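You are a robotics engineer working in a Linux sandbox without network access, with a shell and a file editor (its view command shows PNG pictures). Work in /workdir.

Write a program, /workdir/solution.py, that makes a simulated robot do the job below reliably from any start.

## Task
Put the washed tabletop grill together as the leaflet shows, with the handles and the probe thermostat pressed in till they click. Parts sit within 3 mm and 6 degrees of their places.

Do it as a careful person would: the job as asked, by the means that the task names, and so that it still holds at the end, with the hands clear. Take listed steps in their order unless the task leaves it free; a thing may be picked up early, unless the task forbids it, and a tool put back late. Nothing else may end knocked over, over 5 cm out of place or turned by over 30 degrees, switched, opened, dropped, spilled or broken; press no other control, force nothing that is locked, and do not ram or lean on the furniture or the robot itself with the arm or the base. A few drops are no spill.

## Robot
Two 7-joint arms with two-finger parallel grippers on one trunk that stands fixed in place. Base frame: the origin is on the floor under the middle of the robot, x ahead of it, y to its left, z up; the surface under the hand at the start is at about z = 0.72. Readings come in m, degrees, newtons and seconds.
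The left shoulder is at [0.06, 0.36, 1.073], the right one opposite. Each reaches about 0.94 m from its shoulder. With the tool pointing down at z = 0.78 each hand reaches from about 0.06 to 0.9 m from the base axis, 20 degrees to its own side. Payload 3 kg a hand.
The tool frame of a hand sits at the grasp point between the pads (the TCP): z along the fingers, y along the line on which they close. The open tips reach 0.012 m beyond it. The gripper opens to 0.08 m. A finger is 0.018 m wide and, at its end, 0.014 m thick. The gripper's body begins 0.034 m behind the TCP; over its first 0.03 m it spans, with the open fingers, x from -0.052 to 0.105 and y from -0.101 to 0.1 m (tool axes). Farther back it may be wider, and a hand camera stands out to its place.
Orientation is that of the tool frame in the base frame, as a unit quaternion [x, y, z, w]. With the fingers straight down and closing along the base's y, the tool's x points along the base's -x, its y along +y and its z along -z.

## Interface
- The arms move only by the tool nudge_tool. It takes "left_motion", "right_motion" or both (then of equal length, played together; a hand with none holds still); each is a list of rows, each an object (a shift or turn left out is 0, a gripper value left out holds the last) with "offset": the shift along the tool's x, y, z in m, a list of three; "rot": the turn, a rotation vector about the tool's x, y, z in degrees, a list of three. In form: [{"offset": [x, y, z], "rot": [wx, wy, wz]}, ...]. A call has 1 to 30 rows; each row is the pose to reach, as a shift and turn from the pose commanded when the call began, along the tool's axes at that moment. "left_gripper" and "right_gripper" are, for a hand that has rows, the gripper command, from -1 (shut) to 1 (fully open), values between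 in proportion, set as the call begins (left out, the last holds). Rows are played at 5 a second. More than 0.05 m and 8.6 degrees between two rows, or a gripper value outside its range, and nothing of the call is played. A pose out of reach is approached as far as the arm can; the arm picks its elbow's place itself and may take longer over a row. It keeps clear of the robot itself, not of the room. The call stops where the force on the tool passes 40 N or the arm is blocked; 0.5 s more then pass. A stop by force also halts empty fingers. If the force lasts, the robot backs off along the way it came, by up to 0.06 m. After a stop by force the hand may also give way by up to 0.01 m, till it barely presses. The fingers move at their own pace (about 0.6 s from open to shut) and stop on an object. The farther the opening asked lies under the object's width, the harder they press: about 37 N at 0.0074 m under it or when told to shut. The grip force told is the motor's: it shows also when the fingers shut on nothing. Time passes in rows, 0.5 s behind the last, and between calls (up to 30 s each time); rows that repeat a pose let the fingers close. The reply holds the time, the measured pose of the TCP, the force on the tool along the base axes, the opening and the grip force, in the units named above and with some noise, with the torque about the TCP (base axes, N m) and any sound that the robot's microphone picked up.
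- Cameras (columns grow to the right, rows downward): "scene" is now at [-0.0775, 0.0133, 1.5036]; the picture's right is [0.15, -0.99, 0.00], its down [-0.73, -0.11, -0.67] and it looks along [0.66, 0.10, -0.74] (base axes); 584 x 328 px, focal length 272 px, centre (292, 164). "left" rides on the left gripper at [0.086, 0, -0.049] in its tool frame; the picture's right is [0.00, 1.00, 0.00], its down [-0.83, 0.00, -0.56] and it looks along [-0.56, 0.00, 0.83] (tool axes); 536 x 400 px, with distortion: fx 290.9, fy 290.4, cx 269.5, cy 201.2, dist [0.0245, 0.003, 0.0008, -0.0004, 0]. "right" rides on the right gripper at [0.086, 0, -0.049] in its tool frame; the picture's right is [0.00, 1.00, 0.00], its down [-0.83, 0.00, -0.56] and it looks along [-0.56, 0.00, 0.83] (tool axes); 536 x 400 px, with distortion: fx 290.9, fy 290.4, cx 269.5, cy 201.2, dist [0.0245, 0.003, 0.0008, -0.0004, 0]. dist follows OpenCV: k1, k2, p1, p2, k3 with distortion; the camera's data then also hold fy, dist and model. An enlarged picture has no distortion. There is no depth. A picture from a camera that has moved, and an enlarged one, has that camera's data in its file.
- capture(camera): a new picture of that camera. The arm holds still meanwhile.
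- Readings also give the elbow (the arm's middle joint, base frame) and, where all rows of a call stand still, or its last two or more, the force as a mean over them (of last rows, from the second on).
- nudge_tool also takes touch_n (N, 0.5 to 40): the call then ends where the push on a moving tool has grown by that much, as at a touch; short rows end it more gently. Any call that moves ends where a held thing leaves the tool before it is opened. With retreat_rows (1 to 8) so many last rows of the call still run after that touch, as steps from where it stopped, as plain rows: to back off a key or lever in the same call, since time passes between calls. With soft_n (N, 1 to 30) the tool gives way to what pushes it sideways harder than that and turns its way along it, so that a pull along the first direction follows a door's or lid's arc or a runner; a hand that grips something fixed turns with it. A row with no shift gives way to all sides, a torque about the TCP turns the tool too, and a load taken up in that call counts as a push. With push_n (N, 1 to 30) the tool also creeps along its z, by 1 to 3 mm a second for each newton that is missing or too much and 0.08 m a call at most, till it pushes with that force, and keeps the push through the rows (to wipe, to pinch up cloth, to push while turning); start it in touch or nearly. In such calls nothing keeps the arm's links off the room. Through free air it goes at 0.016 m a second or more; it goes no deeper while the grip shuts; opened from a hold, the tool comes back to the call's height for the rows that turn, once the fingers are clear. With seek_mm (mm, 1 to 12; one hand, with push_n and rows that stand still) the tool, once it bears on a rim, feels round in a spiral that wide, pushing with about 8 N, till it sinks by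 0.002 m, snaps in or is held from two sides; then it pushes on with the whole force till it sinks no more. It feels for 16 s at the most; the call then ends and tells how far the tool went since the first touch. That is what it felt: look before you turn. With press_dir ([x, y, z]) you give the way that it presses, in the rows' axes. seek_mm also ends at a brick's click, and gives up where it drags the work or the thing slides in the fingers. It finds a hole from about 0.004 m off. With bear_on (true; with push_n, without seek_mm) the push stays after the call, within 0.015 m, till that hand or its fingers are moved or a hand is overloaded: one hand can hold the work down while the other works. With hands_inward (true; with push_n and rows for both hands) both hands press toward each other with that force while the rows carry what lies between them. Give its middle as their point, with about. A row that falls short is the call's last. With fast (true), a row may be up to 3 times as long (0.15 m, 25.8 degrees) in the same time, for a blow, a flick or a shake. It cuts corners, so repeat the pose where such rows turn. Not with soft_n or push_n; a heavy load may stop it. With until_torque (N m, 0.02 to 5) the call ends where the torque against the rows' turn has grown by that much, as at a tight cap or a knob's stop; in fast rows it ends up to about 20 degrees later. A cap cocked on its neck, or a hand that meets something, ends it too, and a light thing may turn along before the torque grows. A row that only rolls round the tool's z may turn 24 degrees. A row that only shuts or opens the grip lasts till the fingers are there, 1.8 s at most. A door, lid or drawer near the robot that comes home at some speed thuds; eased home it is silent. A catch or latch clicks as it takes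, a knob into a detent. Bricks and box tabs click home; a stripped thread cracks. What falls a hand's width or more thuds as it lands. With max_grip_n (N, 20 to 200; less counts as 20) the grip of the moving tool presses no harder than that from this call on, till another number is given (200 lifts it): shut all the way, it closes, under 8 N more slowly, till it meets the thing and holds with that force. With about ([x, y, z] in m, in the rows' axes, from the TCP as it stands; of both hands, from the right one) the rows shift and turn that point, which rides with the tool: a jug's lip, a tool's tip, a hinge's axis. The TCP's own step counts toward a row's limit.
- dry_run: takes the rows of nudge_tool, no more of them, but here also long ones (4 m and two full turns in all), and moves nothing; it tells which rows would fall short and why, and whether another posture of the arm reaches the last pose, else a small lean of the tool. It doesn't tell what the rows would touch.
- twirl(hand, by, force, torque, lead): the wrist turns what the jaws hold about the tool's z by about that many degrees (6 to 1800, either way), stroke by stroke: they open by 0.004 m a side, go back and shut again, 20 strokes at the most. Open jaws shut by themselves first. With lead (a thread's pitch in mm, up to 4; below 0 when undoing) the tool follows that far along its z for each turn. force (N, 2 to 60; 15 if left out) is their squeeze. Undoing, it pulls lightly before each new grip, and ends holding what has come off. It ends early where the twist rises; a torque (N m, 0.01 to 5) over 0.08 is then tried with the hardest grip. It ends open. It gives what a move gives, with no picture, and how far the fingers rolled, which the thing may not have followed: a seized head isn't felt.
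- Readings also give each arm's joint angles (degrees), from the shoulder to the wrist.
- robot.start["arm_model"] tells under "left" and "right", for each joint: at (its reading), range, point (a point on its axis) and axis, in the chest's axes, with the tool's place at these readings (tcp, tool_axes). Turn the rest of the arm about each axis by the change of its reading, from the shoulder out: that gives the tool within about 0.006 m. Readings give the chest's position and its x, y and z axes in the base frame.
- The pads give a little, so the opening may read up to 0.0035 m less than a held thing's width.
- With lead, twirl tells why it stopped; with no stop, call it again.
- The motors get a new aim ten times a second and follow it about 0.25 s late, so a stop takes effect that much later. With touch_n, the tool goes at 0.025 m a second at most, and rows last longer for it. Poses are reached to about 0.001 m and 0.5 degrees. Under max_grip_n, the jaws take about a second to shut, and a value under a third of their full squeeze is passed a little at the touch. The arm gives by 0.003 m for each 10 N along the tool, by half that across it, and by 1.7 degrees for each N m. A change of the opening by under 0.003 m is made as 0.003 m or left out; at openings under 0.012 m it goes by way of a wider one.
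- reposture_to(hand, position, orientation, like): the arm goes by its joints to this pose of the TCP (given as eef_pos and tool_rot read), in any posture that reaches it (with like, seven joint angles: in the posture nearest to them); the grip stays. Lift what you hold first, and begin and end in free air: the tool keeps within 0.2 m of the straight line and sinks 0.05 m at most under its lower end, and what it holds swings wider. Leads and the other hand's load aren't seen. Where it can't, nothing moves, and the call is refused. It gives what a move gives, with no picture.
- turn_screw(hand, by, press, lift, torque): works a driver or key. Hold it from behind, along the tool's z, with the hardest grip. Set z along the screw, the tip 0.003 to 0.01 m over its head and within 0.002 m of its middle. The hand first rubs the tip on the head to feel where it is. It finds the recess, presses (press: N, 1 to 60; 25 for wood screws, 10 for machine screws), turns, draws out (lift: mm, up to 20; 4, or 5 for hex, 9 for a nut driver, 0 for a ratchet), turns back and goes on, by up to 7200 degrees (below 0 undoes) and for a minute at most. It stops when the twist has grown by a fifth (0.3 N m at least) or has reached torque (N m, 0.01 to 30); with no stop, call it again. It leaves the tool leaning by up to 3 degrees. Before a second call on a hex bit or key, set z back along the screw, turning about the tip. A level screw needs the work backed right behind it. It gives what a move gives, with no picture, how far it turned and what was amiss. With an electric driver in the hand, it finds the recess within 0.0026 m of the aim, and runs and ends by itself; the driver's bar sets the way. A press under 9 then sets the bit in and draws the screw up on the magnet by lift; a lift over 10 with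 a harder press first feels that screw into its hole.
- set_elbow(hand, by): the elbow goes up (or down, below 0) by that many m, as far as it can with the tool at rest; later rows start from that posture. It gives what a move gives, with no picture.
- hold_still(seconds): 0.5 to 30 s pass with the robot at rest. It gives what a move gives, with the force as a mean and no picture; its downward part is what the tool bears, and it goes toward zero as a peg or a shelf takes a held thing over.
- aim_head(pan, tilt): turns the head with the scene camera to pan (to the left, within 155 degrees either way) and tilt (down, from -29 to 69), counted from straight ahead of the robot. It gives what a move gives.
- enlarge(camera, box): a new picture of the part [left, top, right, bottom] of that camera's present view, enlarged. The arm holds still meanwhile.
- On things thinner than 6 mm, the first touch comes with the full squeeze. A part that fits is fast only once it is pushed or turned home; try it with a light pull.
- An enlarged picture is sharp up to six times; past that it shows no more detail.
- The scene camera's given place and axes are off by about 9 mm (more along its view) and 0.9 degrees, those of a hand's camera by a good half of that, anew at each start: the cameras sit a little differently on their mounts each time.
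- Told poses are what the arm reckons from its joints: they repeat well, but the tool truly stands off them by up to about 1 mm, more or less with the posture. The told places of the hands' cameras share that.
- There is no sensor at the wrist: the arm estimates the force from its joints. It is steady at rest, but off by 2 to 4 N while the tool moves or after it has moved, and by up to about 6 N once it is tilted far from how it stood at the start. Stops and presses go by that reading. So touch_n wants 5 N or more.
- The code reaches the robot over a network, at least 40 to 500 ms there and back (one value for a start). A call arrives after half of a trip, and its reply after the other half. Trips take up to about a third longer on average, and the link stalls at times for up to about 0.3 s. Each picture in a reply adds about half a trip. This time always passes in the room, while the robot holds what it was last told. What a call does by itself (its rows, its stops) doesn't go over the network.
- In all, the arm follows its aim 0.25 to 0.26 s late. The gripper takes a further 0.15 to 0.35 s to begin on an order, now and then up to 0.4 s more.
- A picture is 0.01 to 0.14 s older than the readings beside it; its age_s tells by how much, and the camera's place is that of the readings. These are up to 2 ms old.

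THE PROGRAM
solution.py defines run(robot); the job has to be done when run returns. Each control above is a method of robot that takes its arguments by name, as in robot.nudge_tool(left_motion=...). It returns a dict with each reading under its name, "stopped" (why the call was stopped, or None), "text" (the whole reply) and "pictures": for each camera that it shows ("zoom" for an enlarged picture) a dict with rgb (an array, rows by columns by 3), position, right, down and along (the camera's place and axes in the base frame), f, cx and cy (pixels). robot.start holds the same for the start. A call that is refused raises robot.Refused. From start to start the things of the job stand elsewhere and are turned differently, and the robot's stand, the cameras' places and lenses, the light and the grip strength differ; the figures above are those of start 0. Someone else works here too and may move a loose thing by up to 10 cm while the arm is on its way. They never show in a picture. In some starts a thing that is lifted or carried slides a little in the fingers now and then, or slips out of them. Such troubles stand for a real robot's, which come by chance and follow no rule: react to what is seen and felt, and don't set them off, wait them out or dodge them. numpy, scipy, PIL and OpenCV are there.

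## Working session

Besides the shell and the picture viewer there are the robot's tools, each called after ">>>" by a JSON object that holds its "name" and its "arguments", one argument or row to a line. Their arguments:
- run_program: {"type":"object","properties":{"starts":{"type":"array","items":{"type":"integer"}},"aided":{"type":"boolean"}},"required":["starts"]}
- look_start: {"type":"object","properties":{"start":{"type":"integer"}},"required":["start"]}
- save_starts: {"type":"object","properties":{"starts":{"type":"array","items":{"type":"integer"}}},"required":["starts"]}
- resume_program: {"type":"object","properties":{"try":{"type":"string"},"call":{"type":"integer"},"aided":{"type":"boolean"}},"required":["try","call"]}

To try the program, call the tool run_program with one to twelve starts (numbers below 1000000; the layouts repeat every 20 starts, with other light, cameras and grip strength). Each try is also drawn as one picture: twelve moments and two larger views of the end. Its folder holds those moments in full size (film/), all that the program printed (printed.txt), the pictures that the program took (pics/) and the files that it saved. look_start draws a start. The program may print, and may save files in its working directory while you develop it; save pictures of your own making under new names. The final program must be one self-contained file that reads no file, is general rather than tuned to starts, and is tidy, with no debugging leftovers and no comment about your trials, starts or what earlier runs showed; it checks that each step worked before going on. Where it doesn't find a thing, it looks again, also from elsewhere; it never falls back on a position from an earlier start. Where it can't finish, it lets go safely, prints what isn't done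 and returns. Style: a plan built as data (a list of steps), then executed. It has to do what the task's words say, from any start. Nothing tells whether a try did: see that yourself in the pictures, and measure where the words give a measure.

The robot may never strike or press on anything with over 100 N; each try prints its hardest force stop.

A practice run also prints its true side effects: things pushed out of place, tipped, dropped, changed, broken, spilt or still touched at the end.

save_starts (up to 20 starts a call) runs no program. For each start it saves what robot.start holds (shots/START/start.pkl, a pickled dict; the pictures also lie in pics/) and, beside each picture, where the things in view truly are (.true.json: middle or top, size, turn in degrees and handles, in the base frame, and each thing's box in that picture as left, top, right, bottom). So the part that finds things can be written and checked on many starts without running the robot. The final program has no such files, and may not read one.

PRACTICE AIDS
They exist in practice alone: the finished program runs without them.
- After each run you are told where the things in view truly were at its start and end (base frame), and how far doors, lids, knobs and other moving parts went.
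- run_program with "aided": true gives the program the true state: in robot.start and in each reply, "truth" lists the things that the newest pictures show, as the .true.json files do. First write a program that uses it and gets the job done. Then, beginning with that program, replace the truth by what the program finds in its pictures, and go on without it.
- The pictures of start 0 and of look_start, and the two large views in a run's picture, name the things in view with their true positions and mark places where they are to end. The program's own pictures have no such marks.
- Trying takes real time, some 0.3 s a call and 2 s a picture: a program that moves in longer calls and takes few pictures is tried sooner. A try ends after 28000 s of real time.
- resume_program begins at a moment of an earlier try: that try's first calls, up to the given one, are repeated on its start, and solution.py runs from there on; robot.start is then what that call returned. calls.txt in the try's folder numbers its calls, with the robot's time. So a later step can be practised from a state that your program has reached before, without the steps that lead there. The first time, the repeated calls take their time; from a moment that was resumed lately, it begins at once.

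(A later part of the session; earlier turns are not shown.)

```bash
cd /workdir && cat src/f_kinds.py src/g_bench.py src/j_plan.py
```

```text
# ---------------------------------------------------------------------------------------------------------- kinds

@dataclass(eq=False)
class Hold:
    """The tool's pose in a part's frame, the part's width there, and how wide the hand opens round it."""
    pose: np.ndarray
    width: float
    opening: int
    cost: float
    hang: float = 0.0       # the angle by which a part that is too heavy to be held level is tipped up

    def tip(self, share=1.0):
        """The part's motion, in its own frame, while it is tipped up about the rim that lies opposite the hold."""
        side = np.sign(self.pose[0, 3])
        hinge = mm(-77 * side, 0, 10)
        return hinge @ turn(y=-side * self.hang * share) @ inv(hinge)


def holds(point, yaws, width, opening, tilts=(0,), roll=0, cost=0.0, hang=0.0):
    """Holds at a point. At yaw 0 the fingers close along the part's y; a tilt above 0 raises the camera."""
    return [Hold(mm(*point) @ turn(z=yaw) @ DOWN @ turn(x=roll) @ turn(y=tilt), width, opening,
                 cost + abs(tilt - tilts[0]) / 12, hang) for yaw, tilt in itertools.product(yaws, tilts)]


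@dataclass(eq=False)
class Kind:
    name: str
    shape: Shape
    holds: list
    tone: tuple                                                 # least and most brightness, and most colour
    grid: float                                                 # the step at which pictures are searched, mm
    count: int = 1
    twins: list = field(default_factory=lambda: turns(0))       # turns after which it is the same
    rests: list = field(default_factory=lambda: [np.eye(4)])    # how it may lie on a level top
    falls: list = field(default_factory=lambda: ASKEW)          # how it may be tipped after a fall
    slack: tuple = (0,)                                         # angles by which the closing fingers may right it
    sway: float = 0.0                                           # how far it is free to lean in its slot
    reach_down: float = 0.0                                     # how far past the hold the tips feel for it, mm
    speed: float = 1.0
    faint: float = 0.0                                          # how much less its edges may score on a grey table


DARK, GREY, WHITE, MIRROR = (0.15, 0.7, 0.55), (0.35, 1.7, 0.52), (0.72, 3.0, 0.5), (0.15, 1.1, 1.0)
TILTS, WIDE_TILTS = (0, 15, -15), (0, 15, -15, 30, -30)
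HALF_TURN = turns(0, 180)
IN_RACK, LEANING = turns(4, -4, 9, -9, axis=X), turns(15, -15, 26, -26, 42, -42, axis=X)
ASKEW = turns(0, 16, -16, axis=X) + turns(14, -14, axis=Y)
SLACK, GUARD_SLACK = (0, 6, -6, 11, -11), tuple(range(-30, 31, 2))

CHUTE = Kind(
    "grease chute", chute_shape(),
    holds((0, 0, 30), [90], 18, 28, WIDE_TILTS) + holds((0, 0, 30), [0], 40, 48, WIDE_TILTS, cost=1)
    + holds((-6, 0, 30.5), [0], 40, 48, [-48], cost=5) + holds((6.5, 0, 29.5), [0], 40, 48, [56], cost=6)
    + holds((8, 0, 23), [0], 40, 48, [81], cost=3) + holds((-8, 0, 23), [0], 40, 48, [-81], cost=3),
    GREY, 1.0, twins=HALF_TURN, rests=[np.eye(4), mm(z=5) @ turn(y=81)],
    falls=turns(0, 25, 55, 81, 105, axis=Y) + turns(20, axis=X))
REFLECTOR = Kind(
    "heat reflector", reflector_shape(), holds((0, 0, 17), [90, -90], 3, 20, TILTS), GREY, 2.0, slack=SLACK, speed=0.7)
INSULATOR = Kind(
    "insulator", insulator_shape(),
    holds((0, 0, 28), [0], 18, 26, TILTS) + holds((0, 0, 29.5), [0], 18, 26, (30, -30), cost=3)
    + holds((-7.5, 0, 22.5), [0], 18, 30, [-47], cost=3) + holds((0, -10, 13), [0], 26, 36, roll=-90, cost=2)
    + holds((-6, 0, 13), [0], 18, 28, [-90], cost=2) + holds((-8, 0, 18), [0], 18, 28, (-90, -75), cost=3)
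    + holds((-8, 0, 8), [0], 18, 28, (-90, -105), cost=3),
    WHITE, 1.0, count=4, rests=[np.eye(4), mm(z=9) @ turn(y=90)], falls=turns(0, 25, 50, 72, 90, axis=Y),
    twins=[yaw @ end for yaw in turns(*range(0, 360, 15)) for end in (np.eye(4), mm(z=26) @ turn(x=180))])
ELEMENT = Kind(
    "heating element", element_shape(),
    holds((0, 0, 20), [90, -90], 44, 54, TILTS)
    + [hold for x in (34, -34) for y, roll in ((55, 0), (55, 15), (55, -15), (72, 0))
       for hold in holds((x, y, 16), [90, -90], 6.6, 18, TILTS, roll, cost=y / 6)],
    DARK, 1.5, slack=SLACK, speed=0.7)
PLATE = Kind(
    "cooking plate", plate_shape(),
    [hold for point in ((-79, -23, 26), (-79, 23, 26), (79, 0, 26)) for hang, cost in ((45, 0), (38, 3))
     for hold in holds(point, [-90, 90], 4, 13, cost=cost, hang=hang)],
    DARK, 2.5, slack=(0, 5, -5), reach_down=7, speed=0.5)
HANDLE = Kind(
    "carrying handle", handle_shape(),
    holds((0, 0, 42), [0], 16, 26, TILTS) + holds((0, -6, 40), [0], 12, 24, TILTS, roll=-90, cost=2)
    + holds((0, 6, 40), [0], 12, 24, TILTS, roll=90, cost=2)
    + [hold for x in (34, -34) for y, z, tilt in ((7.5, 21, 65), (6.5, 22, 90), (8, 20, 115), (8.5, 18, 135))
       for yaw in (1, -1) for hold in holds((x, y, z), [90 * yaw], 13.4, 26, [tilt * yaw], cost=5)],
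    DARK, 1.5, count=2, twins=HALF_TURN, rests=[np.eye(4), mm(z=7) @ turn(x=90)],
    falls=turns(0, 25, 50, 75, 100, 125, 150, 180, axis=X))
SIDE_GUARD = Kind(
    "sloped splash guard", side_guard_shape(),
    holds((25, 0, 61), [0, 180], 2, 10, WIDE_TILTS) + holds((-10, 0, 60), [0, 180], 2, 10, WIDE_TILTS, cost=1)
    + holds((7, 0, 72), [0, 180], 2, 10, TILTS, cost=5)
    + [hold for point in ((38, 0, 65), (7, 0, 73)) for hold in holds(point, [0, 180], 2, 17, TILTS, cost=7)],
    MIRROR, 1.5, count=2, rests=IN_RACK, falls=LEANING, slack=GUARD_SLACK, sway=9, speed=0.8)
BACK_GUARD = Kind(
    "long splash guard", back_guard_shape(),
    holds((0, 0, 69), [0], 2, 10, WIDE_TILTS) + holds((0, 0, 73), [0], 2, 17, TILTS, cost=5),
    MIRROR, 2.0, twins=HALF_TURN, rests=IN_RACK, falls=LEANING, slack=GUARD_SLACK, sway=9, speed=0.8)
WARMER = Kind(
    "bun warmer", warmer_shape(),
    holds((0, 0, 18), [90], 46, 54, WIDE_TILTS) + holds((0, 45, 18), [90, -90], 46, 54, WIDE_TILTS, cost=3)
    + holds((0, 85, 18), [90, -90], 46, 54, WIDE_TILTS, cost=9),
    GREY, 2.0, twins=HALF_TURN, slack=SLACK, speed=0.8, faint=0.13)
THERMOSTAT = Kind(
    "probe thermostat", thermostat_shape(),
    holds((-36, 0, 18), [180], 40, 52, (20, 10, 0, 30)) + holds((-40, 0, 18), [0], 40, 52, (0, -15), cost=3)
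    + holds((-30, 0, 30), [90, -90], 60, 72, cost=6)
    + [hold for side in (1, -1) for yaw in (1, -1)
       for hold in holds((-30, 9 * side, 28), [90 * yaw], 60, 72, [25 * side * yaw], cost=6)],
    GREY, 1.5, slack=SLACK)
CUP = Kind(
    "grease cup", cup_shape(),
    holds((-46, 0, 20), [180], 21.5, 34, (25, 12, 35)) + holds((-43.5, 0, 22), [180], 21.5, 34, cost=3)
    + holds((-46, 0, 22), [0], 21.5, 34, (-22, 0), cost=4),
    DARK, 2.0)


# ---------------------------------------------------------------------------------------------------------- bench

@dataclass(eq=False)
class Place:
    """Where a part may be put, in the housing's frame."""
    pose: np.ndarray
    clear: tuple = (0, 0, 25)       # the shift by which the part is clear of that place, mm
    drop: float = 0.0               # how far above it the fingers let go, mm
    guided: float = 3.0             # how far before it the part is already guided, mm
    clicks: bool = False
    within: float = 4.0             # how far from it the part may be seen, mm; less where the part is not held to it
    play: tuple = (1.5, 1.5, 2, 1.5, 1.5, 1)    # how it may lie otherwise there: along and about its axes, mm, degrees
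    tries: tuple = (None,) * 3      # for each try, the shift by which the part is aimed off, mm; None is to feel round
    wall: int = 0                   # the side, along its y, of the wall on which the part is to lean
    exact: bool = True              # whether the part has to be measured in the fingers before it goes there

    @property
    def leaning(self):
        """The motion, in the housing's frame, that leans a guard on that wall; upright, it would tip farther."""
        return self.pose @ mm(0, 1.7 * self.wall, 14.5) @ turn(x=-1.3 * self.wall) @ mm(z=-14) @ inv(self.pose)


def slot(pose, wall):
    """The place of a guard."""
    tries = [(0, 0), (0, 0), (0, 1), (0, -1), (1.5, 0), (-1.5, 0), (1.5, 1), (-1.5, -1), (1.5, -1), (-1.5, 1), (0, 2),
             (0, -2), (3, 0), (-3, 0)]
    return Place(pose, (0, 0, 26), guided=9, within=2.3, play=(1.2, 0.5, 0.5, 3, 0.4, 0.3), tries=tries, wall=wall)


def socket(pose, depth, **rest):
    """The place of a part that goes in from the front."""
    tries = [(0, 0), (0, 1.2), (0, -1.2), (0, 0, 1.2), (0, 0, -1.2), None, None]
    return Place(pose, (-depth, 0, 0), play=(2, 1.2, 0.6, 0.5, 0.5, 1), tries=tries, **rest)


@dataclass(eq=False)
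class Part:
    kind: Kind
    pose: np.ndarray
    place: Place = None             # where it was last put
    seated: bool = False
    sought: int = 0                 # how often it has been looked for in vain

    @property
    def body(self):
        return self.kind.shape, self.pose

    @property
    def middle(self):
        return apply(self.pose, self.kind.shape.middle)


def upright_at(shape, pose):
    """The base's axes at a shape's middle, in the shape's own frame."""
    return inv(pose) @ shift(*apply(pose, shape.middle))


def along_ray(shape, pose, view):
    """Axes at a shape's middle, in the shape's own frame, whose z is the line of sight."""
    frame = shift(*apply(pose, shape.middle))
    ray = unit(frame[:3, 3] - view.pose[:3, 3])
    across = unit(np.cross(ray, X))
    frame[:3, :3] = np.c_[across, np.cross(ray, across), ray]
    return inv(pose) @ frame


def has_tone(kind, pose, views, others):
    """Whether a place in the views is about as bright, and as grey, as the kind."""
    colours = []
    for view in views:
        points = apply(pose, kind.shape.filling)
        points = points[view.shows(points, others=others)]
        if len(points):
            colours += list(view.colours(points) / view.usual)
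    if not colours:
        return False
    colour, (darkest, brightest, most_coloured) = np.median(colours, 0), kind.tone
    return darkest < colour.mean() < brightest and np.ptp(colour) / max(colour.max(), 0.5) < most_coloured


class Bench:
    """What is known of the table: where the housing stands and where the parts are."""

    def __init__(self, housing):
        self.housing = housing
        self.table = housing        # where the housing stood at first
        self.parts = []
        self.lost = []              # parts that are to be looked for near where they were last known
        self.haunts = []            # the kind, pose and place wherever a part has been or was to go
        self.holders = []           # the room of parts that have stood in holders or on pegs
        self.stands = []            # the holders that are big enough to be in the fingers' way
        self.misses = []            # the kind, spot, arm and hold of each grasp that failed

    def bodies(self, but=None):
        return [(HOUSING, self.housing)] + [part.body for part in self.parts if part is not but]

    def room(self, bodies, but=None, most=0.02):
        return room_between(bodies, self.bodies(but) + [(SURROUNDINGS, self.table), (TOP, self.table)], most)

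    def missing(self, kind):
        return kind.count - sum(part.kind is kind for part in self.parts)

    def loose(self, kind):
        return [part for part in self.parts if part.kind is kind and not part.seated]

    def neighbours(self, part, distance):
        """The loose parts that stand within a distance of a part, the nearest first."""
        rooms = {other: room_between([part.body], [other.body], distance)
                 for other in self.parts if other is not part and not other.seated}
        return sorted((other for other in rooms if rooms[other] < distance), key=rooms.get)

    def is_urgent(self, part):
        """Whether a part lies in the housing, or is a guard that leans on another or that others may lean on."""
        inside = np.all(np.abs(apply(inv(self.housing), part.middle)[:2]) < (0.1, 0.16))
        return inside or bool(part.kind.sway) and (lean(part.pose) > 12 or len(self.neighbours(part, 0.032)) > 1)

    def leave(self, part):
        """Takes note of where a part is taken from."""
        self.haunts.append((part.kind, part.pose, part.place))
        standing = lean(part.pose) < 8 and abs(part.pose[2, 3] - self.table[2, 3]) < 12 * MM
        if standing and part.kind is HANDLE:
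            self.stands.append((STAND, part.pose))
        if standing and part.kind in (CHUTE, INSULATOR) and part.place is None:
            self.holders.append(part.body)

    def lose(self, part):
        if part in self.parts:
            self.parts.remove(part)
            self.lost.append(part)
            self.haunts.append((part.kind, part.pose, part.place))

    def add(self, kind, pose):
        """Takes note of a part that has been found, in the stead of the nearest lost one."""
        part = Part(kind, pose, self.place_at(kind, pose))
        self.parts.append(part)
        lost = [other for other in self.lost if other.kind is kind]
        if lost:
            self.lost.remove(min(lost, key=lambda other: np.linalg.norm(other.middle - part.middle)))

    def place_at(self, kind, pose):
        """The place in which a part with this pose is, or into which it had begun to go, if there is one."""
        middle = apply(pose, kind.shape.middle)
        return next((place for other, haunt, place in self.haunts[::-1]
                     if other is kind and np.linalg.norm(apply(haunt, kind.shape.middle) - middle) < 15 * MM), None)

    def misses_at(self, part):
        """The arms and holds with which grasps have failed where a part is taken to be."""
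        return [(arm, hold) for kind, spot, arm, hold in self.misses
                if kind is part.kind and np.linalg.norm(spot - part.middle) < 12 * MM]

    def plausible(self, kind, pose, views):
        """Whether a part not yet known may be at a pose: in a place, or with the right tone, room and a support."""
        shape, middle = kind.shape, apply(pose, kind.shape.middle)
        if any(np.linalg.norm(middle - part.middle) < 12 * MM for part in self.parts if part.kind is kind):
            return False
        low = apply(pose, shape.frame)[:, 2].min() < self.table[2, 3] + 25 * MM
        return bool(self.place_at(kind, pose)) or (
            has_tone(kind, pose, views, self.bodies()) and self.room([(shape, mm(z=3) @ pose)]) > -4 * MM
            and (low or room_between([(shape, mm(z=-6) @ pose)], self.bodies()) < 2 * MM))

    def levels_at(self, spot):
        """The heights above the table, in millimetres, of the tops on which something may lie round a spot."""
        if np.any(np.abs(apply(inv(self.housing), spot)[:2]) > (0.16, 0.22)):
            return [4]
        return [4, 67] if any(part.kind is PLATE and part.seated for part in self.parts) else [4, 40, 60]

    def refit(self, part, views):
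        """Measures a loose part anew: it may have been shifted or, if it is a guard, have leant over in its slot."""
        shape = part.kind.shape
        doubt, wider = spread(1.5, 1.5, 1, 1, 1, 1.5, upright_at(shape, part.pose)), (3, 3, 1, 1, 1, 3)
        if part.kind.sway:
            doubt, wider = spread(1.5, 0.8, 1, 3, 0.1, 1, mm(z=7)), (2, 1.5, 1, 2.5, 1, 2)
        return best_fit(shape, part.pose, views, doubt, wider, self.bodies(part))

    def candidates(self, kind, views, levels):
        """Fits of a kind's shape to the likeliest places in the views, where it would rest on tops at the levels."""
        shape, fits = kind.shape, []
        for view, rest, level in itertools.product(views, kind.rests, levels):
            rest = shift(*-apply(rest, shape.middle)[:2]) @ rest
            sweep = 360 / sum((rest @ twin @ inv(rest))[2, 2] > 0.99 for twin in kind.twins)
            centre = view.ground(view.centre, self.table[2, 3] + level * MM)[0]
            radius = 0.4 * np.linalg.norm(view.pose[:3, 3] - centre) * view.size[0] / view.focal
            poses = (pose for pose in search(view, shape, rest, centre, radius, kind.grid, sweep, 80)
                     if self.plausible(kind, pose, views))
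            for pose in itertools.islice(poses, 3 + 2 * kind.count):
                about = upright_at(shape, pose)
                for start in [pose, pose @ about @ turn(z=180) @ inv(about)][:1 + (sweep > 180)]:
                    doubt = spread(2, 2, 3, 2.5, 2.5, 2, upright_at(shape, start))
                    fits.append(self.discount(kind, fit(shape, start, views, doubt, self.bodies())))
        return fits

    def fallen(self, part, views, levels):
        """Fits of a lost part near its last pose, where it may have come to lie askew or to lean on something."""
        kind, shape, fits = part.kind, part.kind.shape, []
        radius, sweep = (0.05, 30) if kind.sway else (0.1, 360)
        for view, fall, level in itertools.product(views[0 if kind.sway else -2:], kind.falls, levels):
            rest = shift(*-apply(fall, shape.middle)[:2], -apply(fall, shape.frame)[:, 2].min()) @ fall
            centre = np.r_[part.middle[:2], self.table[2, 3] + level * MM]
            poses = search(view, shape, turn(z=heading(part.pose)) @ rest, centre, radius, kind.grid, sweep, 20)
            for pose in itertools.islice((pose for pose in poses if self.plausible(kind, pose, views)), 3):
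                doubt = spread(1.5, 1.5, 6, 4, 4, 2, along_ray(shape, pose, view))
                fits.append(fit(shape, pose, views, doubt, self.bodies()))
        return [self.polish(kind, found.pose, views) for found in sorted(fits, key=lambda found: -found.score)[:12]]

    def polish(self, kind, pose, views):
        doubt = spread(1, 1, 1, 3, 3, 2, upright_at(kind.shape, pose))
        return self.discount(kind, fit(kind.shape, pose, views, doubt, self.bodies()))

    def discount(self, kind, found):
        """Lowers the score of a find where grasps have failed, or which rests on one view or on parallel edges only."""
        found.score += kind.faint
        found.score -= 0.04 * len(self.misses_at(Part(kind, found.pose))) + 0.12 * (found.views < 2)
        found.score -= 0.5 * max(0.5 - found.all_round, 0)
        return found


# ----------------------------------------------------------------------------------------------------------- plan

SIDE_SLOTS = [slot(mm(5, 129 * side, 44), -side) for side in (1, -1)]
BACK_SLOT = slot(mm(89, 0, 44) @ turn(z=90), -1)
ON_GUARDS = Place(mm(43, 0, 96), (0, 0, 26), drop=2, guided=10, within=2.2)

PLAN = [
    (Job.put_in, CHUTE, Place(mm(-89, 0, 38), (0, 0, 22), drop=10, guided=8)),
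    (Job.put_in, REFLECTOR, Place(mm(0, 0, 38.2), (0, 0, 32))),
    *[(Job.put_in, INSULATOR, Place(mm(x, y, 39.7), (0, 0, 19), drop=9.3)) for x in (55, -55) for y in (95, -95)],
    (Job.put_in, ELEMENT, Place(mm(0, -74, 39.7), (0, 0, 30))),
    (Job.put_in, PLATE, Place(mm(0, 0, 55.8), (0, 0, 22), within=2.4)),
    *[(Job.put_in, HANDLE, Place(mm(0, y, 38), (0, 0, 22), guided=11, clicks=True)) for y in (153, -153)],
    *[(Job.put_in, SIDE_GUARD, seat) for seat in SIDE_SLOTS],
    (Job.put_in, BACK_GUARD, BACK_SLOT),
    *[(Job.look_after, SIDE_GUARD, seat) for seat in SIDE_SLOTS],
    (Job.put_in, WARMER, ON_GUARDS),
    (Job.put_in, THERMOSTAT, socket(mm(-104, -88, 10), 45, guided=25, clicks=True)),
    (Job.put_in, CUP, socket(mm(-72.3, 0, 10), 87, drop=2, guided=5, within=2.4)),
    *[(Job.look_after, SIDE_GUARD, seat) for seat in SIDE_SLOTS],
    (Job.look_after, BACK_GUARD, BACK_SLOT),
    (Job.look_after, WARMER, ON_GUARDS),
]


def run(robot):
    job, left_to_do = Job(robot), list(PLAN)
    try:
        job.get_bearings()
        job.survey([kind for _, kind, _ in PLAN])
        while left_to_do:
            action, kind, seat = left_to_do[0]
            action(job, kind, seat)
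            left_to_do.pop(0)
    except (Trouble, robot.Refused) as trouble:
        undone = [kind.name for action, kind, _ in left_to_do if action is Job.put_in]
        print("Stopped, since %s. Not done: %s." % (trouble, ", ".join(undone) or "the last look at the loose parts"))
    job.withdraw()
```

```bash
cd /workdir && sed -n 286,312p src/i_job.py; cat src/d_vision.py
```

```text
        bench, arm, hold, shape = self.bench, move.arm, move.hold, part.kind.shape
        part.pose = part.pose @ move.pick_twin
        tool = part.pose @ hold.pose @ turn(x=move.slack)
        self.travel(arm, tool @ BACK_OFF, hold.opening)
        housing = bench.housing
        self.follow_housing()
        if apart(housing, bench.housing)[0] > 8 * MM:
            raise Trouble("the housing has been moved")
        enough = (0.55 if bench.misses_at(part) else 0.72) - part.kind.faint
        bench.misses.append((part.kind, part.middle, arm, hold))
        view = arm.picture(np.vstack([apply(part.pose, shape.frame), around(tool[:3, 3], 0.04)]))
        found = bench.refit(part, [view])
        if found.score < enough:
            raise Lost(part, "is not where it was")
        part.pose = found.pose
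        tool = part.pose @ hold.pose @ turn(x=move.slack)
        arm.settle(tool @ mm(z=-32))
        depth = part.kind.reach_down
        touched = arm.feel(tool @ mm(z=-8), 7, 4, expected=0) or arm.feel(tool @ mm(z=depth), 5, expected=depth + 2)
        if (inv(tool) @ arm.pose)[2, 3] < -3.5 * MM:
            raise Lost(part, "is not free to be grasped")
        if touched:
            arm.move(arm.pose @ mm(z=-1), speed=0.1)
        if part.kind.sway and move.slack:
            most = np.radians(part.kind.sway)
            angle = np.clip((tool @ inv(hold.pose))[2, 1], -most, most) - part.pose[2, 1]
            arm.go(shift(*-part.pose[:3, 1] * angle * (hold.pose[2, 3] - 15 * MM)) @ arm.pose, speed=0.05)
# --------------------------------------------------------------------------------------------------------- vision

class View:
    """A picture without distortion. Its camera's told pose is mended by the shared array mount."""

    def __init__(self, picture, mount=None, blockers=()):
        self.rgb = np.ascontiguousarray(picture["rgb"])
        self.smooth = cv2.GaussianBlur(self.rgb.astype(np.float32), (0, 0), 0.7)
        self.focal = picture["f"]
        self.centre = np.array([picture["cx"], picture["cy"]]) - 0.5
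        self.size = np.array(self.rgb.shape[1::-1])
        u, _, v = np.linalg.svd(np.c_[picture["right"], picture["down"], picture["along"]])
        self.told = shift(*picture["position"])
        self.told[:3, :3] = u @ v
        self.mount = np.eye(4) if mount is None else mount
        self.blockers = list(blockers)
        self.usual = float(np.median(self.smooth[::3, ::3].max(2)))
        grain = cv2.Sobel(self.smooth, cv2.CV_32F, 1, 0, scale=1 / 8)
        self.grain = max(float(np.percentile(np.linalg.norm(grain[::3, ::3], axis=2), 30)), 0.3)

    @property
    def pose(self):
        return self.told @ self.mount

    def project(self, points):
        local = apply(inv(self.pose), points)
        return self.focal * local[..., :2] / np.maximum(local[..., 2:], 1e-3) + self.centre

    def shows(self, points, border=4, others=()):
        """Which points lie in the picture and are hidden by nothing that is known."""
        pixels = self.project(points)
        seen = np.all((pixels > border) & (pixels < self.size - 1 - border), -1)
        for shape, pose in self.blockers + list(others):
            back = inv(pose)
            seen[seen] = ~shape.hides(apply(back, self.pose[:3, 3]), apply(back, points[seen]), 0.4 * MM)
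        return seen

    def sample(self, pixels, image=None):
        pixels = pixels.astype(np.float32)
        image = self.smooth if image is None else image
        return cv2.remap(image, pixels[..., 0], pixels[..., 1], cv2.INTER_LINEAR, borderMode=cv2.BORDER_REPLICATE)

    def colours(self, points):
        return self.sample(self.project(np.reshape(points, (1, -1, 3))))[0]

    def ground(self, pixels, height):
        """Where the rays through the pixels meet a level plane."""
        pixels = np.atleast_2d(pixels)
        rays = np.c_[(pixels - self.centre) / self.focal, np.ones(len(pixels))] @ self.pose[:3, :3].T
        return self.pose[:3, 3] + rays * ((height - self.pose[2, 3]) / np.minimum(rays[:, 2:], -0.05))


class Edges:
    """The edges of a shape that a view should show, and the picture's contrast across each of them.

    Offsets are counted in pixels, or in steps of FINEST where the pixels are finer than the shapes are exact.
    Where other things stand in front, an edge's red side tells it from their outlines.
    """
    STEP, FINEST = 0.5, 0.4 * MM

    def __init__(self, view, shape, pose, reach, others=()):
        to_camera = inv(view.pose) @ pose
        eye = inv(to_camera)[:3, 3]
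        points, tangents, bright, marks, red = shape.outline(eye, pose[2, :3])
        seen = np.linalg.norm(np.cross(unit(points - eye), tangents), axis=1) > 0.25
        seen[seen] = view.shows(apply(pose, points[seen]), others=others)
        seen[seen] = ~shape.hides(eye, points[seen], -0.12 * MM)
        self.index, self.count = np.flatnonzero(seen), int(seen.sum())
        points, tangents, bright, self.marks, red = (each[seen] for each in (points, tangents, bright, marks, red))
        self.pixels = view.project(apply(pose, points))
        along = unit(view.project(apply(pose, points + tangents * 1e-4)) - self.pixels)
        self.normals = along[:, ::-1] * (-1, 1)
        local = apply(to_camera, points)
        coarse = np.maximum(self.FINEST * view.focal / local[:, 2:], 1)
        pull = np.c_[self.normals, -np.sum(self.normals * local[:, :2], 1) / local[:, 2]]
        pull *= view.focal / local[:, 2:] / coarse
        self.by_camera = -np.c_[pull, np.cross(local, pull)]
        pull = pull @ to_camera[:3, :3]
        self.by_pose = np.c_[pull, np.cross(points, pull)]
        self.polarity = np.sign(np.round(np.sum(pull * bright, 1), 6))
        self.floor = 1.2 * view.grain + 0.8
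        self.offsets = np.arange(-int(reach / self.STEP) - 1, int(reach / self.STEP) + 2) * self.STEP
        self.contrast = np.zeros((self.count, len(self.offsets)))
        if self.count:
            across = np.r_[self.offsets - self.STEP, self.offsets[-2:] + self.STEP]
            line = self.pixels[:, None] + across[:, None] * (coarse * self.normals)[:, None]
            colour = sum(view.sample(line + k * (coarse * along)[:, None]) for k in (-1.5, 0, 1.5)) / 3
            change = (colour[:, 2:] - colour[:, :-2]) / (2 * self.STEP)
            self.contrast = np.linalg.norm(change, axis=2)
            self.contrast[change.sum(2) * self.polarity[:, None] < 0] = 0
            if red.any() and others:
                side = np.sign(np.round(np.sum(pull * red, 1, keepdims=True), 6))
                beside = view.sample(line[:, 1:-1] + (2 * side * coarse * self.normals)[:, None])
                self.contrast[(beside[..., 0] < 1.1 * beside[..., 1] + 6) & (side != 0)] = 0

    def response(self):
        return self.contrast ** 2 / (self.contrast ** 2 + (2.5 * self.floor) ** 2)

    def nearest(self, width):
        """For each edge point the offset of the best edge near it, in pixels, and how clear that edge is."""
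        c = self.contrast
        peaks = (c[:, 1:-1] >= c[:, :-2]) & (c[:, 1:-1] > c[:, 2:]) & (c[:, 1:-1] > self.floor)
        merit = peaks * np.sqrt(c[:, 1:-1]) * np.exp(-0.5 * (self.offsets[1:-1] / width) ** 2)
        rows, best = np.arange(self.count), merit.argmax(1) + 1
        left, top, right = (c[rows, best + k] for k in (-1, 0, 1))
        part = np.clip(0.5 * (left - right) / np.minimum(left - 2 * top + right, -1e-6), -0.5, 0.5)
        return self.offsets[best] + part * self.STEP, peaks.any(1) * self.response()[rows, best]

    def weigh(self, width):
        """Offsets, and weights for them that fade where an edge lies farther off than width."""
        offsets, clear = self.nearest(width)
        return offsets, clear / (1 + (2 * offsets / width) ** 2) ** 2


@dataclass
class Fit:
    pose: np.ndarray
    score: float = 0.0
    count: int = 0          # how many edge points it rests on
    views: int = 0          # how many views show enough of them
    all_round: float = 0.0  # the score of the edges that run in the direction in which it is least


def coarse_fit(shape, pose, views, doubt, others):
    """The pose within the doubt at which the edges meet the most contrast."""
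    rng = np.random.default_rng(0)
    probes = [Edges(view, shape, pose, 0, others) for view in views]
    reaches = [min(2.5 * np.percentile(np.linalg.norm(e.by_pose @ doubt, axis=1), 90) + 3, 70) if e.count else 0
               for e in probes]
    if max(reaches) < 5:
        return pose
    found = [Edges(view, shape, pose, max(reaches), others) for view in views]
    response = np.vstack([e.response() for e in found])
    slopes = np.vstack([e.by_pose for e in found]) @ doubt / Edges.STEP
    keep = np.linspace(0, len(response) - 1, min(len(response), 400)).astype(int)
    response, slopes = response[keep], slopes[keep]
    response -= gaussian_filter1d(response, 12, axis=1, mode="nearest") * 0.7
    middle, rows = response.shape[1] // 2, np.arange(len(response))
    steps = np.vstack([np.zeros(6), rng.normal(size=(3000, 6)) * 1.1])
    for blur, scatter in zip(np.geomspace(max(max(reaches) / 8, 1.2), 1.2, 5), np.geomspace(0.4, 0.04, 5)):
        blurred = gaussian_filter1d(response, blur, axis=1, mode="nearest")
        at = np.clip(np.rint(steps @ slopes.T).astype(int) + middle, 0, 2 * middle)
        merit = blurred[rows, at].mean(1) * (1 - 0.004 * np.sum(steps ** 2, 1))
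        best = steps[np.argsort(-merit)[:25]]
        steps = np.vstack([best, np.repeat(best, 40, 0) + rng.normal(size=(1000, 6)) * scatter])
    return pose @ as_pose(doubt @ best[0])


def fit(shape, pose, views, doubt, others=()):
    """Fits a shape's edges to the views, beginning at a pose that may be off by the doubt."""
    start, trust = pose, np.linalg.inv(doubt @ doubt.T)
    pose = coarse_fit(shape, pose, views, doubt, others)
    for width in (3.0, 2.0, 1.5, 1.2, 1.0, 1.0):
        matrix, vector = trust.copy(), -trust @ as_step(inv(start) @ pose)
        hits, marks, least = [], [], []
        for view in views:
            edges = Edges(view, shape, pose, 2 * width + 0.5, others)
            offsets, weights = edges.weigh(width)
            weights *= min(1, 100 / max(edges.count, 1))
            matrix += edges.by_pose.T @ (edges.by_pose * weights[:, None])
            vector += edges.by_pose.T @ (weights * offsets)
            hits.append(edges.nearest(width)[1] * np.exp(-(offsets / 1.3) ** 4))
            marks.append(edges.marks > 0)
            met, all_ = (edges.normals.T @ (edges.normals * np.c_[share]) for share in (hits[-1], [1]))
            least.append(eigh(met, all_ + 3 * np.eye(2), eigvals_only=True)[0])
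        pose = pose @ as_pose(np.linalg.solve(matrix, vector))
    showing, hits, marks = sum(len(each) > 25 for each in hits), np.concatenate(hits), np.concatenate(marks)
    weights = 1 + marks * 0.3 * len(hits) / max(marks.sum(), 8)
    return Fit(pose, hits @ weights / max(weights.sum(), 30), len(hits), showing, np.mean(least))


def best_fit(shape, pose, views, doubt, wider, others, last=None):
    """A fit within the doubt, or, where this is clearly better, within so many times that round the last pose."""
    near = fit(shape, pose, views, doubt, others)
    if near.score > 0.85:
        return near
    far = fit(shape, pose if last is None else last, views, doubt * wider, others)
    return far if far.score > near.score + 0.07 else near


def edge_maps(view, centre, half, step):
    """For the picture laid flat on a level grid: how well edges answer in 24 directions, by their sign or not."""
    axis = (np.arange(4 * half + 2) - 2 * half - 0.5) * step / 2
    pixels = view.project(np.stack([*np.meshgrid(axis, axis), np.zeros((len(axis),) * 2)], -1) + centre)
    inside = np.all((pixels > 2) & (pixels < view.size - 3), -1)
    pitch = step / 2 * view.focal / np.linalg.norm(view.pose[:3, 3] - centre)
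    flat = view.sample(pixels, cv2.GaussianBlur(view.smooth, (0, 0), max(0.4 * pitch, 0.3)))
    dx, dy = (cv2.Sobel(flat, cv2.CV_32F, k, 1 - k, scale=1 / 8 / pitch) for k in (1, 0))
    dx, dy, power, *double = (cv2.resize(inside * image.sum(2), None, fx=0.5, fy=0.5, interpolation=cv2.INTER_AREA)
                              for image in (dx, dy, dx * dx + dy * dy, dx * dx - dy * dy, 2 * dx * dy))
    double = double / (power + (1.5 + 1.5 * view.grain) ** 2)

    @functools.cache
    def answer(signed, sector):
        angle = sector * np.pi / 12
        edge = np.maximum(double[0] * np.cos(2 * angle) + double[1] * np.sin(2 * angle), 0).astype(np.float32)
        if signed:
            edge *= dx * np.cos(angle) + dy * np.sin(angle) > 0
        return cv2.GaussianBlur(edge, (0, 0), 0.8) - 0.7 * cv2.blur(edge, (13, 13))
    return answer


def search(view, shape, rest, centre, radius, grid, sweep=360.0, keep=5):
    """Candidates for a shape's pose, found by sliding the edges that show from above over the picture laid flat.

    rest is the shape's pose on its support. It is turned about the upright through the sweep, in degrees, and moved
    within the radius round the centre; grid is the step in millimetres.
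    """
    points, tangents, bright, *_ = shape.outline(apply(inv(rest), Z), rest[2, :3])
    eyes = [apply(inv(rest), (x, y, 1)) for x, y in itertools.product((0.2, -0.2), repeat=2)]
    used = sum(shape.hides(eye, points, -0.12 * MM) for eye in eyes) <= 1
    points, tangents, bright = apply(rest, points), tangents @ rest[:3, :3].T, bright @ rest[:3, :3].T
    used = np.flatnonzero(used & (abs(tangents[:, 2]) < 0.7))
    used = used[np.linspace(0, len(used) - 1, min(len(used), 130)).astype(int)]
    points, tangents, bright = points[used], tangents[used], bright[used]
    signed = np.linalg.norm(bright[:, :2], axis=1) > 0.3
    facing = np.where(signed, np.arctan2(bright[:, 1], bright[:, 0]), np.arctan2(tangents[:, 0], -tangents[:, 1]))
    sides = np.where(abs(tangents[:, 0]) > abs(tangents[:, 1]), points[:, 1] > 0, 2 + (points[:, 0] > 0))

    step, extent = grid * MM, np.linalg.norm(points[:, :2], axis=1).max()
    inner, margin = int(radius / step), int(extent / step) + 2
    levels = np.rint((points[:, 2].max() - points[:, 2]) / (3.5 * step)).astype(int)
    maps = {level: edge_maps(view, centre + Z * points[levels == level, 2].mean(), inner + margin, step)
            for level in set(levels)}

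    size, turns = 2 * inner + 1, int(np.radians(sweep) * extent / (1.6 * step)) + 1
    best, best_yaw = np.full((size, size), -1, np.float32), np.zeros((size, size))
    for yaw in ((np.arange(turns) + 0.5) / turns - 0.5) * sweep:
        offsets = np.rint(apply(turn(z=yaw), points)[:, :2] / step).astype(int) + margin
        sectors = np.rint((facing + np.radians(yaw)) * 12 / np.pi).astype(int) % np.where(signed, 24, 12)
        sums = np.zeros((4, size, size), np.float32)
        for (i, j), side, level, sign, sector in zip(offsets, sides, levels, signed, sectors):
            sums[side] += maps[level](sign, sector)[j:j + size, i:i + size]
        total = np.sqrt(np.maximum(sums, 0)).sum(0)
        best_yaw[total > best] = yaw
        np.maximum(best, total, out=best)
    rows, columns = np.nonzero((best == cv2.dilate(best, np.ones((7, 7)))) & (best > 0))
    order = np.argsort(-best[rows, columns])[:keep]
    return [shift(*centre) @ shift((i - inner) * step, (j - inner) * step) @ turn(z=best_yaw[j, i]) @ rest
            for j, i in zip(rows[order], columns[order])]


def calibrate(pad_view, shape, pose, doubt, views, sightings):
    """Finds how a camera truly sits on its hand, from views of one standing shape and a view of the pads.

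    sightings are the shape's poses as each view alone gives them. The views' shared mount is changed in place.
    Returns the shape's pose, a factor for the focal length, and how far the views stray from their told poses.
    """
    mount, start, factor, pads_show = pad_view.mount, pose, 1.0, False
    told = [view.told for view in (pad_view, *views)]
    for view, sighting in zip(views, sightings):
        view.told = pose @ inv(sighting) @ view.told
    views = [pad_view, *views]
    allowed = np.diag(block_diag(doubt, spread(6, 6, 9, 1, 1, 1), 0.005, spread(0.1, 0.1, 0.1, 0.15, 0.15, 0.15),
                                 *[spread(0.6, 0.6, 0.6, 0.08, 0.08, 0.08)] * len(sightings)))
    for stage, width in enumerate((3.0, 3.0, 2.0, 2.0, 2.0, 1.5, 1.2, 1.0, 1.0)):
        if stage == 3:
            pads = fit(PADS, pad_view.tool, [pad_view], spread(1.5, 1.5, 2, 0.1, 0.1, 0.2))
            pads_show = pads.score > 0.65 and apart(pads.pose, pad_view.tool)[0] < 6 * MM
            pad_view.told = pad_view.tool @ inv(pads.pose) @ pad_view.told
        state = np.concatenate([as_step(inv(start) @ pose), as_step(mount), [factor - 1]]
                               + [as_step(inv(first) @ view.told) for first, view in zip(told, views)])
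        matrix, vector = np.diag(allowed ** -2), -state / allowed ** 2
        for i, view in list(enumerate(views))[not pads_show:]:
            edges = Edges(view, shape, pose, 2 * width + 0.5) if i else Edges(view, PADS, view.tool, 2 * width + 0.5)
            offsets, weights = edges.weigh(width)
            slopes = np.zeros((edges.count, len(allowed)))
            slopes[:, 0:6] = edges.by_pose * (i > 0)
            slopes[:, 6:12] = slopes[:, 13 + 6 * i:19 + 6 * i] = edges.by_camera
            slopes[:, 12] = np.sum((edges.pixels - view.centre) * edges.normals, 1)
            matrix += 4 * slopes.T @ (slopes * weights[:, None])
            vector += 4 * slopes.T @ (weights * offsets)
        step = np.linalg.solve(matrix, vector)
        pose, mount[:], factor = pose @ as_pose(step[0:6]), mount @ as_pose(step[6:12]), factor * (1 + step[12])
        for i, view in enumerate(views):
            view.told = view.told @ as_pose(step[13 + 6 * i:19 + 6 * i])
            view.focal *= 1 + step[12]
    return pose, factor, max(apart(first, view.told)[0] for first, view in zip(told, views))
```

```bash
cd /workdir && grep -n "def warmer_shape" -A22 src/c_parts.py; cat src/b_shape.py; cat exp/refit.py; cat exp/sl2.sh
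```

```text
126:def warmer_shape():
127-    s = Shape(3)
128-    s.block((-23, 23), (-139, 139), (10, 11.7))
129-    for side in (1, -1):
130-        s.box(sorted((23 * side, 21.1 * side)), (-139, 139), (10, 20))
131-        s.block((-23, 23), sorted((138.8 * side, 137 * side)), (0, 11.7))
132-        s.loop([(x, 138.8 * side, z) for x, z in ((-23, 0), (-23, 11.7), (23, 11.7), (23, 0))], mark=1)
133-    return s
134-
135-
136-def thermostat_shape():
137-    s = Shape(2)
138-    s.box((-59.7, 0), (-19.8, 19.8), (0, 28), rounding=4.6, glare=-1)
139-    s.rod((0, 0, 14), (33, 0, 14), 5)
140-    s.rod((-35.8, 0, 28), (-35.8, 0, 35.6), 30.3, glare=1)
141-    s.circle((-35.8, 0, 36.1), 29.8, inside=1, mark=1)
142-    s.rectangle((-35.8, -23.4), (-1.7, 1.7), 36.3, inside=-1, mark=1)
143-    return s
144-
145-
146-def cup_shape():
147-    s = Shape(2)
148-    s.block((-27, 48.4), (-35.3, 35.3), (0.8, 2.7))
# --------------------------------------------------------------------------------------------------------- shapes

class Shape:
    """A rigid thing as points along its edges, and convex solids that hide what lies behind them.

    An edge with a radius stands for a round rod or a rounded corner, of which only the outline shows. An edge may
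    have a side that is known to be the brighter one; unless the shape is painted so, this is due to the light from
    above and holds only while that face lies level. It may also have a side that is known to be red.
    """
    SIDES = 10

    def __init__(self, spacing=2.5, painted=False):
        self.spacing, self.painted = spacing, painted
        self.edges = []
        self.planes = np.zeros((0, self.SIDES, 4))
        self.frame = np.zeros((0, 3))
        self.filling = np.zeros((0, 3))

    def add(self, points, tangents, radius=0.0, faces=(0,), bright=0, glare=0, mark=0, red=0):
        rows = np.zeros((len(points), 21))
        rows[:, 0:3], rows[:, 3:6], rows[:, 6], rows[:, 7:13] = points * MM, tangents, radius * MM, np.ravel(faces)
        rows[:, 13:16], rows[:, 16], rows[:, 17], rows[:, 18:21] = bright, glare, mark, red
        self.edges = np.vstack([self.edges, rows]) if len(self.edges) else rows

    def line(self, a, b, **look):
        a, b = np.array(a, float), np.array(b, float)
        length = np.linalg.norm(b - a)
        count = max(int(length / self.spacing + 0.37), min(3, int(length + 0.37)), 1)
        self.add(a + np.outer((np.arange(count) + 0.5) / count, b - a), unit(b - a), **look)

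    def loop(self, corners, inside=0, in_red=False, **look):
        """A closed flat outline; inside is 1 where it encloses something brighter and -1 for something darker."""
        corners = np.array(corners, float)
        for a, b in zip(corners, np.roll(corners, -1, 0)):
            along = unit(b - a)
            inward = unit(corners.mean(0) - a - along * ((corners.mean(0) - a) @ along))
            self.line(a, b, bright=inside * inward, red=-inward * in_red, **look)

    def rectangle(self, xs, ys, z, **look):
        self.loop([(xs[0], ys[0], z), (xs[1], ys[0], z), (xs[1], ys[1], z), (xs[0], ys[1], z)], **look)

    def circle(self, centre, size, axis=Z, inside=0, **look):
        u = unit(np.cross(axis, Y))
        v = np.cross(axis, u)
        count = max(12, int(np.pi * size / self.spacing + 0.37))
        angle = np.arange(count)[:, None] * 2 * np.pi / count
        outward = np.cos(angle) * u + np.sin(angle) * v
        self.add(np.array(centre) + outward * size / 2, np.cross(axis, outward), bright=-inside * outward, **look)

    def prism(self, outline, depth):
        """A solid: a flat convex outline swept along the vector depth."""
        outline, depth = np.array(outline, float) * MM, np.array(depth, float) * MM
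        corners = np.vstack([outline, outline + depth])
        normals = unit(np.vstack([np.cross(np.roll(outline, -1, 0) - outline, depth), -depth, depth]))
        anchors = np.vstack([outline, outline[0], outline[0] + depth])
        normals *= np.sign(np.sum(normals * (anchors - corners.mean(0)), 1, keepdims=True))
        planes = np.c_[normals, np.sum(normals * anchors, 1)]
        self.planes = np.concatenate([self.planes, planes[np.arange(self.SIDES) % len(planes)][None]])
        bottom, top = np.split(corners, 2)
        for a, b in zip([*bottom, *top, *bottom], [*np.roll(bottom, 1, 0), *np.roll(top, 1, 0), *top]):
            self.frame = np.vstack([self.frame, np.linspace(a, b, int(np.linalg.norm(b - a) / 0.008) + 2)])
        self.filling = np.vstack([self.filling, 0.6 * corners + 0.4 * corners.mean(0)])

    def block(self, xs, ys, zs):
        self.prism([(xs[0], ys[0], zs[0]), (xs[1], ys[0], zs[0]), (xs[1], ys[1], zs[0]), (xs[0], ys[1], zs[0])],
                   (0, 0, zs[1] - zs[0]))

    def rod(self, a, b, size, **look):
        a, b = np.array(a, float), np.array(b, float)
        along = unit(b - a)
        u = unit(np.cross(along, X if abs(along[0]) < 0.9 else Y))
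        angle = np.arange(8)[:, None] * np.pi / 4
        self.prism(a + size / 2 * (np.cos(angle) * u + np.sin(angle) * np.cross(along, u)), b - a)
        self.line(a, b, radius=size / 2, **look)

    def box(self, xs, ys, zs, rounding=0.0, **look):
        """A solid box with its twelve edges."""
        self.block(*[(low + 0.3 * rounding, high - 0.3 * rounding) for low, high in (xs, ys, zs)])
        inner = np.array([xs, ys, zs], float) + (rounding, -rounding)
        for axis, i, j in itertools.product(range(3), range(2), range(2)):
            u, v = (axis + 1) % 3, (axis + 2) % 3
            ends = np.zeros((2, 3))
            ends[:, axis], ends[:, u], ends[:, v] = inner[axis], inner[u, i], inner[v, j]
            faces = np.eye(3)[u] * (2 * i - 1), np.eye(3)[v] * (2 * j - 1)
            self.line(*ends, radius=rounding, faces=faces, **look)

    def outline(self, eye, up=Z):
        """The edges as they face an eye in the shape's frame: points, tangents, brighter sides, marks, red sides."""
        e = self.edges
        sharp = e[e[:, 6] == 0]
        lit = self.painted | (np.abs(np.cross(sharp[:, 3:6], sharp[:, 13:16]) @ up) > 0.6)
        parts = [np.c_[sharp[:, 0:6], sharp[:, 13:16] * lit[:, None], sharp[:, 17:21]]]
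        e = e[e[:, 6] > 0]
        ray = eye - e[:, 0:3]
        ray -= e[:, 3:6] * np.sum(ray * e[:, 3:6], 1, keepdims=True)
        sine = np.minimum(e[:, 6:7] / np.maximum(np.linalg.norm(ray, axis=1, keepdims=True), 1e-9), 1)
        for side in (1, -1):
            outward = side * np.cross(e[:, 3:6], unit(ray)) * np.sqrt(1 - sine ** 2) + unit(ray) * sine
            shows = (np.sum(outward * e[:, 7:10], 1) >= 0) & (np.sum(outward * e[:, 10:13], 1) >= 0)
            rows = np.c_[e[:, 0:3] + outward * e[:, 6:7], e[:, 3:6], -outward * e[:, 16:17], e[:, 17:21]]
            parts.append(rows[shows])
        rows = np.vstack(parts)
        return rows[:, 0:3], rows[:, 3:6], rows[:, 6:9], rows[:, 9], rows[:, 10:13]

    def hides(self, eye, points, margin):
        """Which of the points, given in the shape's frame, are hidden from the eye by the solids grown by margin."""
        if not len(self.planes) or not len(points) or self.beside(np.vstack([eye, points])):
            return np.zeros(len(points), bool)
        normals = self.planes[..., :3]
        room = (self.planes[..., 3] + margin - normals @ eye)[..., None]
        rate = normals @ (points - eye).T
        rate[np.abs(rate) < 1e-12] = 1e-12
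        at = room / rate
        enters = np.where(rate < 0, at, 0).max(1)
        leaves = np.where(rate > 0, at, 1).min(1)
        return (enters < leaves).any(0)

    def bounds(self):
        return np.array([self.frame.min(0), self.frame.max(0)])

    def middle(self):
        return self.bounds.mean(0)

    def size(self):
        return np.linalg.norm(self.bounds[1] - self.bounds[0])

    def beside(self, points):
        """Whether all the points lie beyond one side of the shape's bounds."""
        return np.any(points.min(0) > self.bounds[1] + MM) or np.any(points.max(0) < self.bounds[0] - MM)

    def distance(self, points, most):
        """How far the nearest of the points, given in the shape's frame, is from the solids; below zero within."""
        points = points[np.all((points > self.bounds[0] - most) & (points < self.bounds[1] + most), 1)]
        return (self.planes[..., :3] @ points.T - self.planes[..., 3:]).max(1).min(initial=most)


def room_between(bodies, others, most=0.02):
    """The least distance between two lists of (shape, pose), as far as it is under most."""
    for (a, pose_a), (b, pose_b) in itertools.product(bodies, others):
        if np.linalg.norm(apply(pose_a, a.middle) - apply(pose_b, b.middle)) < (a.size + b.size) / 2 + most:
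            relative = inv(pose_a) @ pose_b
            most = min(most, a.distance(apply(relative, b.frame), max(most, 0)),
                       b.distance(apply(inv(relative), a.frame), max(most, 0)))
    return most


from dev import *
import dev
KINDS=[v for v in list(vars(dev).values()) if isinstance(v,Kind)]
def rel(A,B): s=as_step(inv(A)@B); return np.r_[s[:3]*1000,np.degrees(s[3:])].round(1)
def shp(n): return HOUSING if n=='housing' else next(k.shape for k in KINDS if k.name==n)
def unpack(p):
    v=View(p); v.tool=p.get('tool'); v.blockers=[]
    for planes,frame,pose in p['blockers']:
        b=Shape(); b.planes,b.frame=planes,frame; v.blockers.append((b,pose))
    return v
def loadfit(f):
    d=pickle.load(open(f,'rb')); d['shape']=shp(d['shape']); d['views']=[unpack(p) for p in d['views']]; d['others']=[(shp(n),p) for n,p in d['others'] if n!='?']; return d
if __name__=='__main__':
    fs=sorted(glob.glob(sys.argv[1])); R={}
    for f in fs:
        d=loadfit(f); s=f.split('_')[-1][:5]
        for fin,ne,k in eval(sys.argv[2]):
            Edges.FINEST=fin*MM; dev.NEFF=ne
            r=fit(d['shape'],d['pose'],d['views'],d['doubt']*k,d['others']); m=rel(d['pose'],r.pose)
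            s+=' | %.2f %s'%(r.score,' '.join('%4.1f'%x for x in m)); R.setdefault((fin,ne,k),[]).append(np.r_[r.score,abs(m)])
        if len(sys.argv)>3: print(s)
    for k,v in R.items(): print(k,np.mean(v,0),np.min(v,0)[0].round(2))
#!/bin/bash
# sl2.sh run_start step [maxlines] [width]: fits and decisions only
awk -v s="$2" '/^STEP/{on=($2==s)} on' runs/$1/log.txt | grep "TAKE\|TROUBLE\|INSERT\|FIT\|RETRACE\|ISAT\|LOOK\|SITS\|TIPPED\|TRUTH0" | grep -v "follow_housing\|close_view" | sed 's/  */ /g; s/\[ /[/g; s/in housing/@/; s/measure_//; s/FIT //; s/ moved//' | cut -c1-${4:-140} | head -${3:-40}
```

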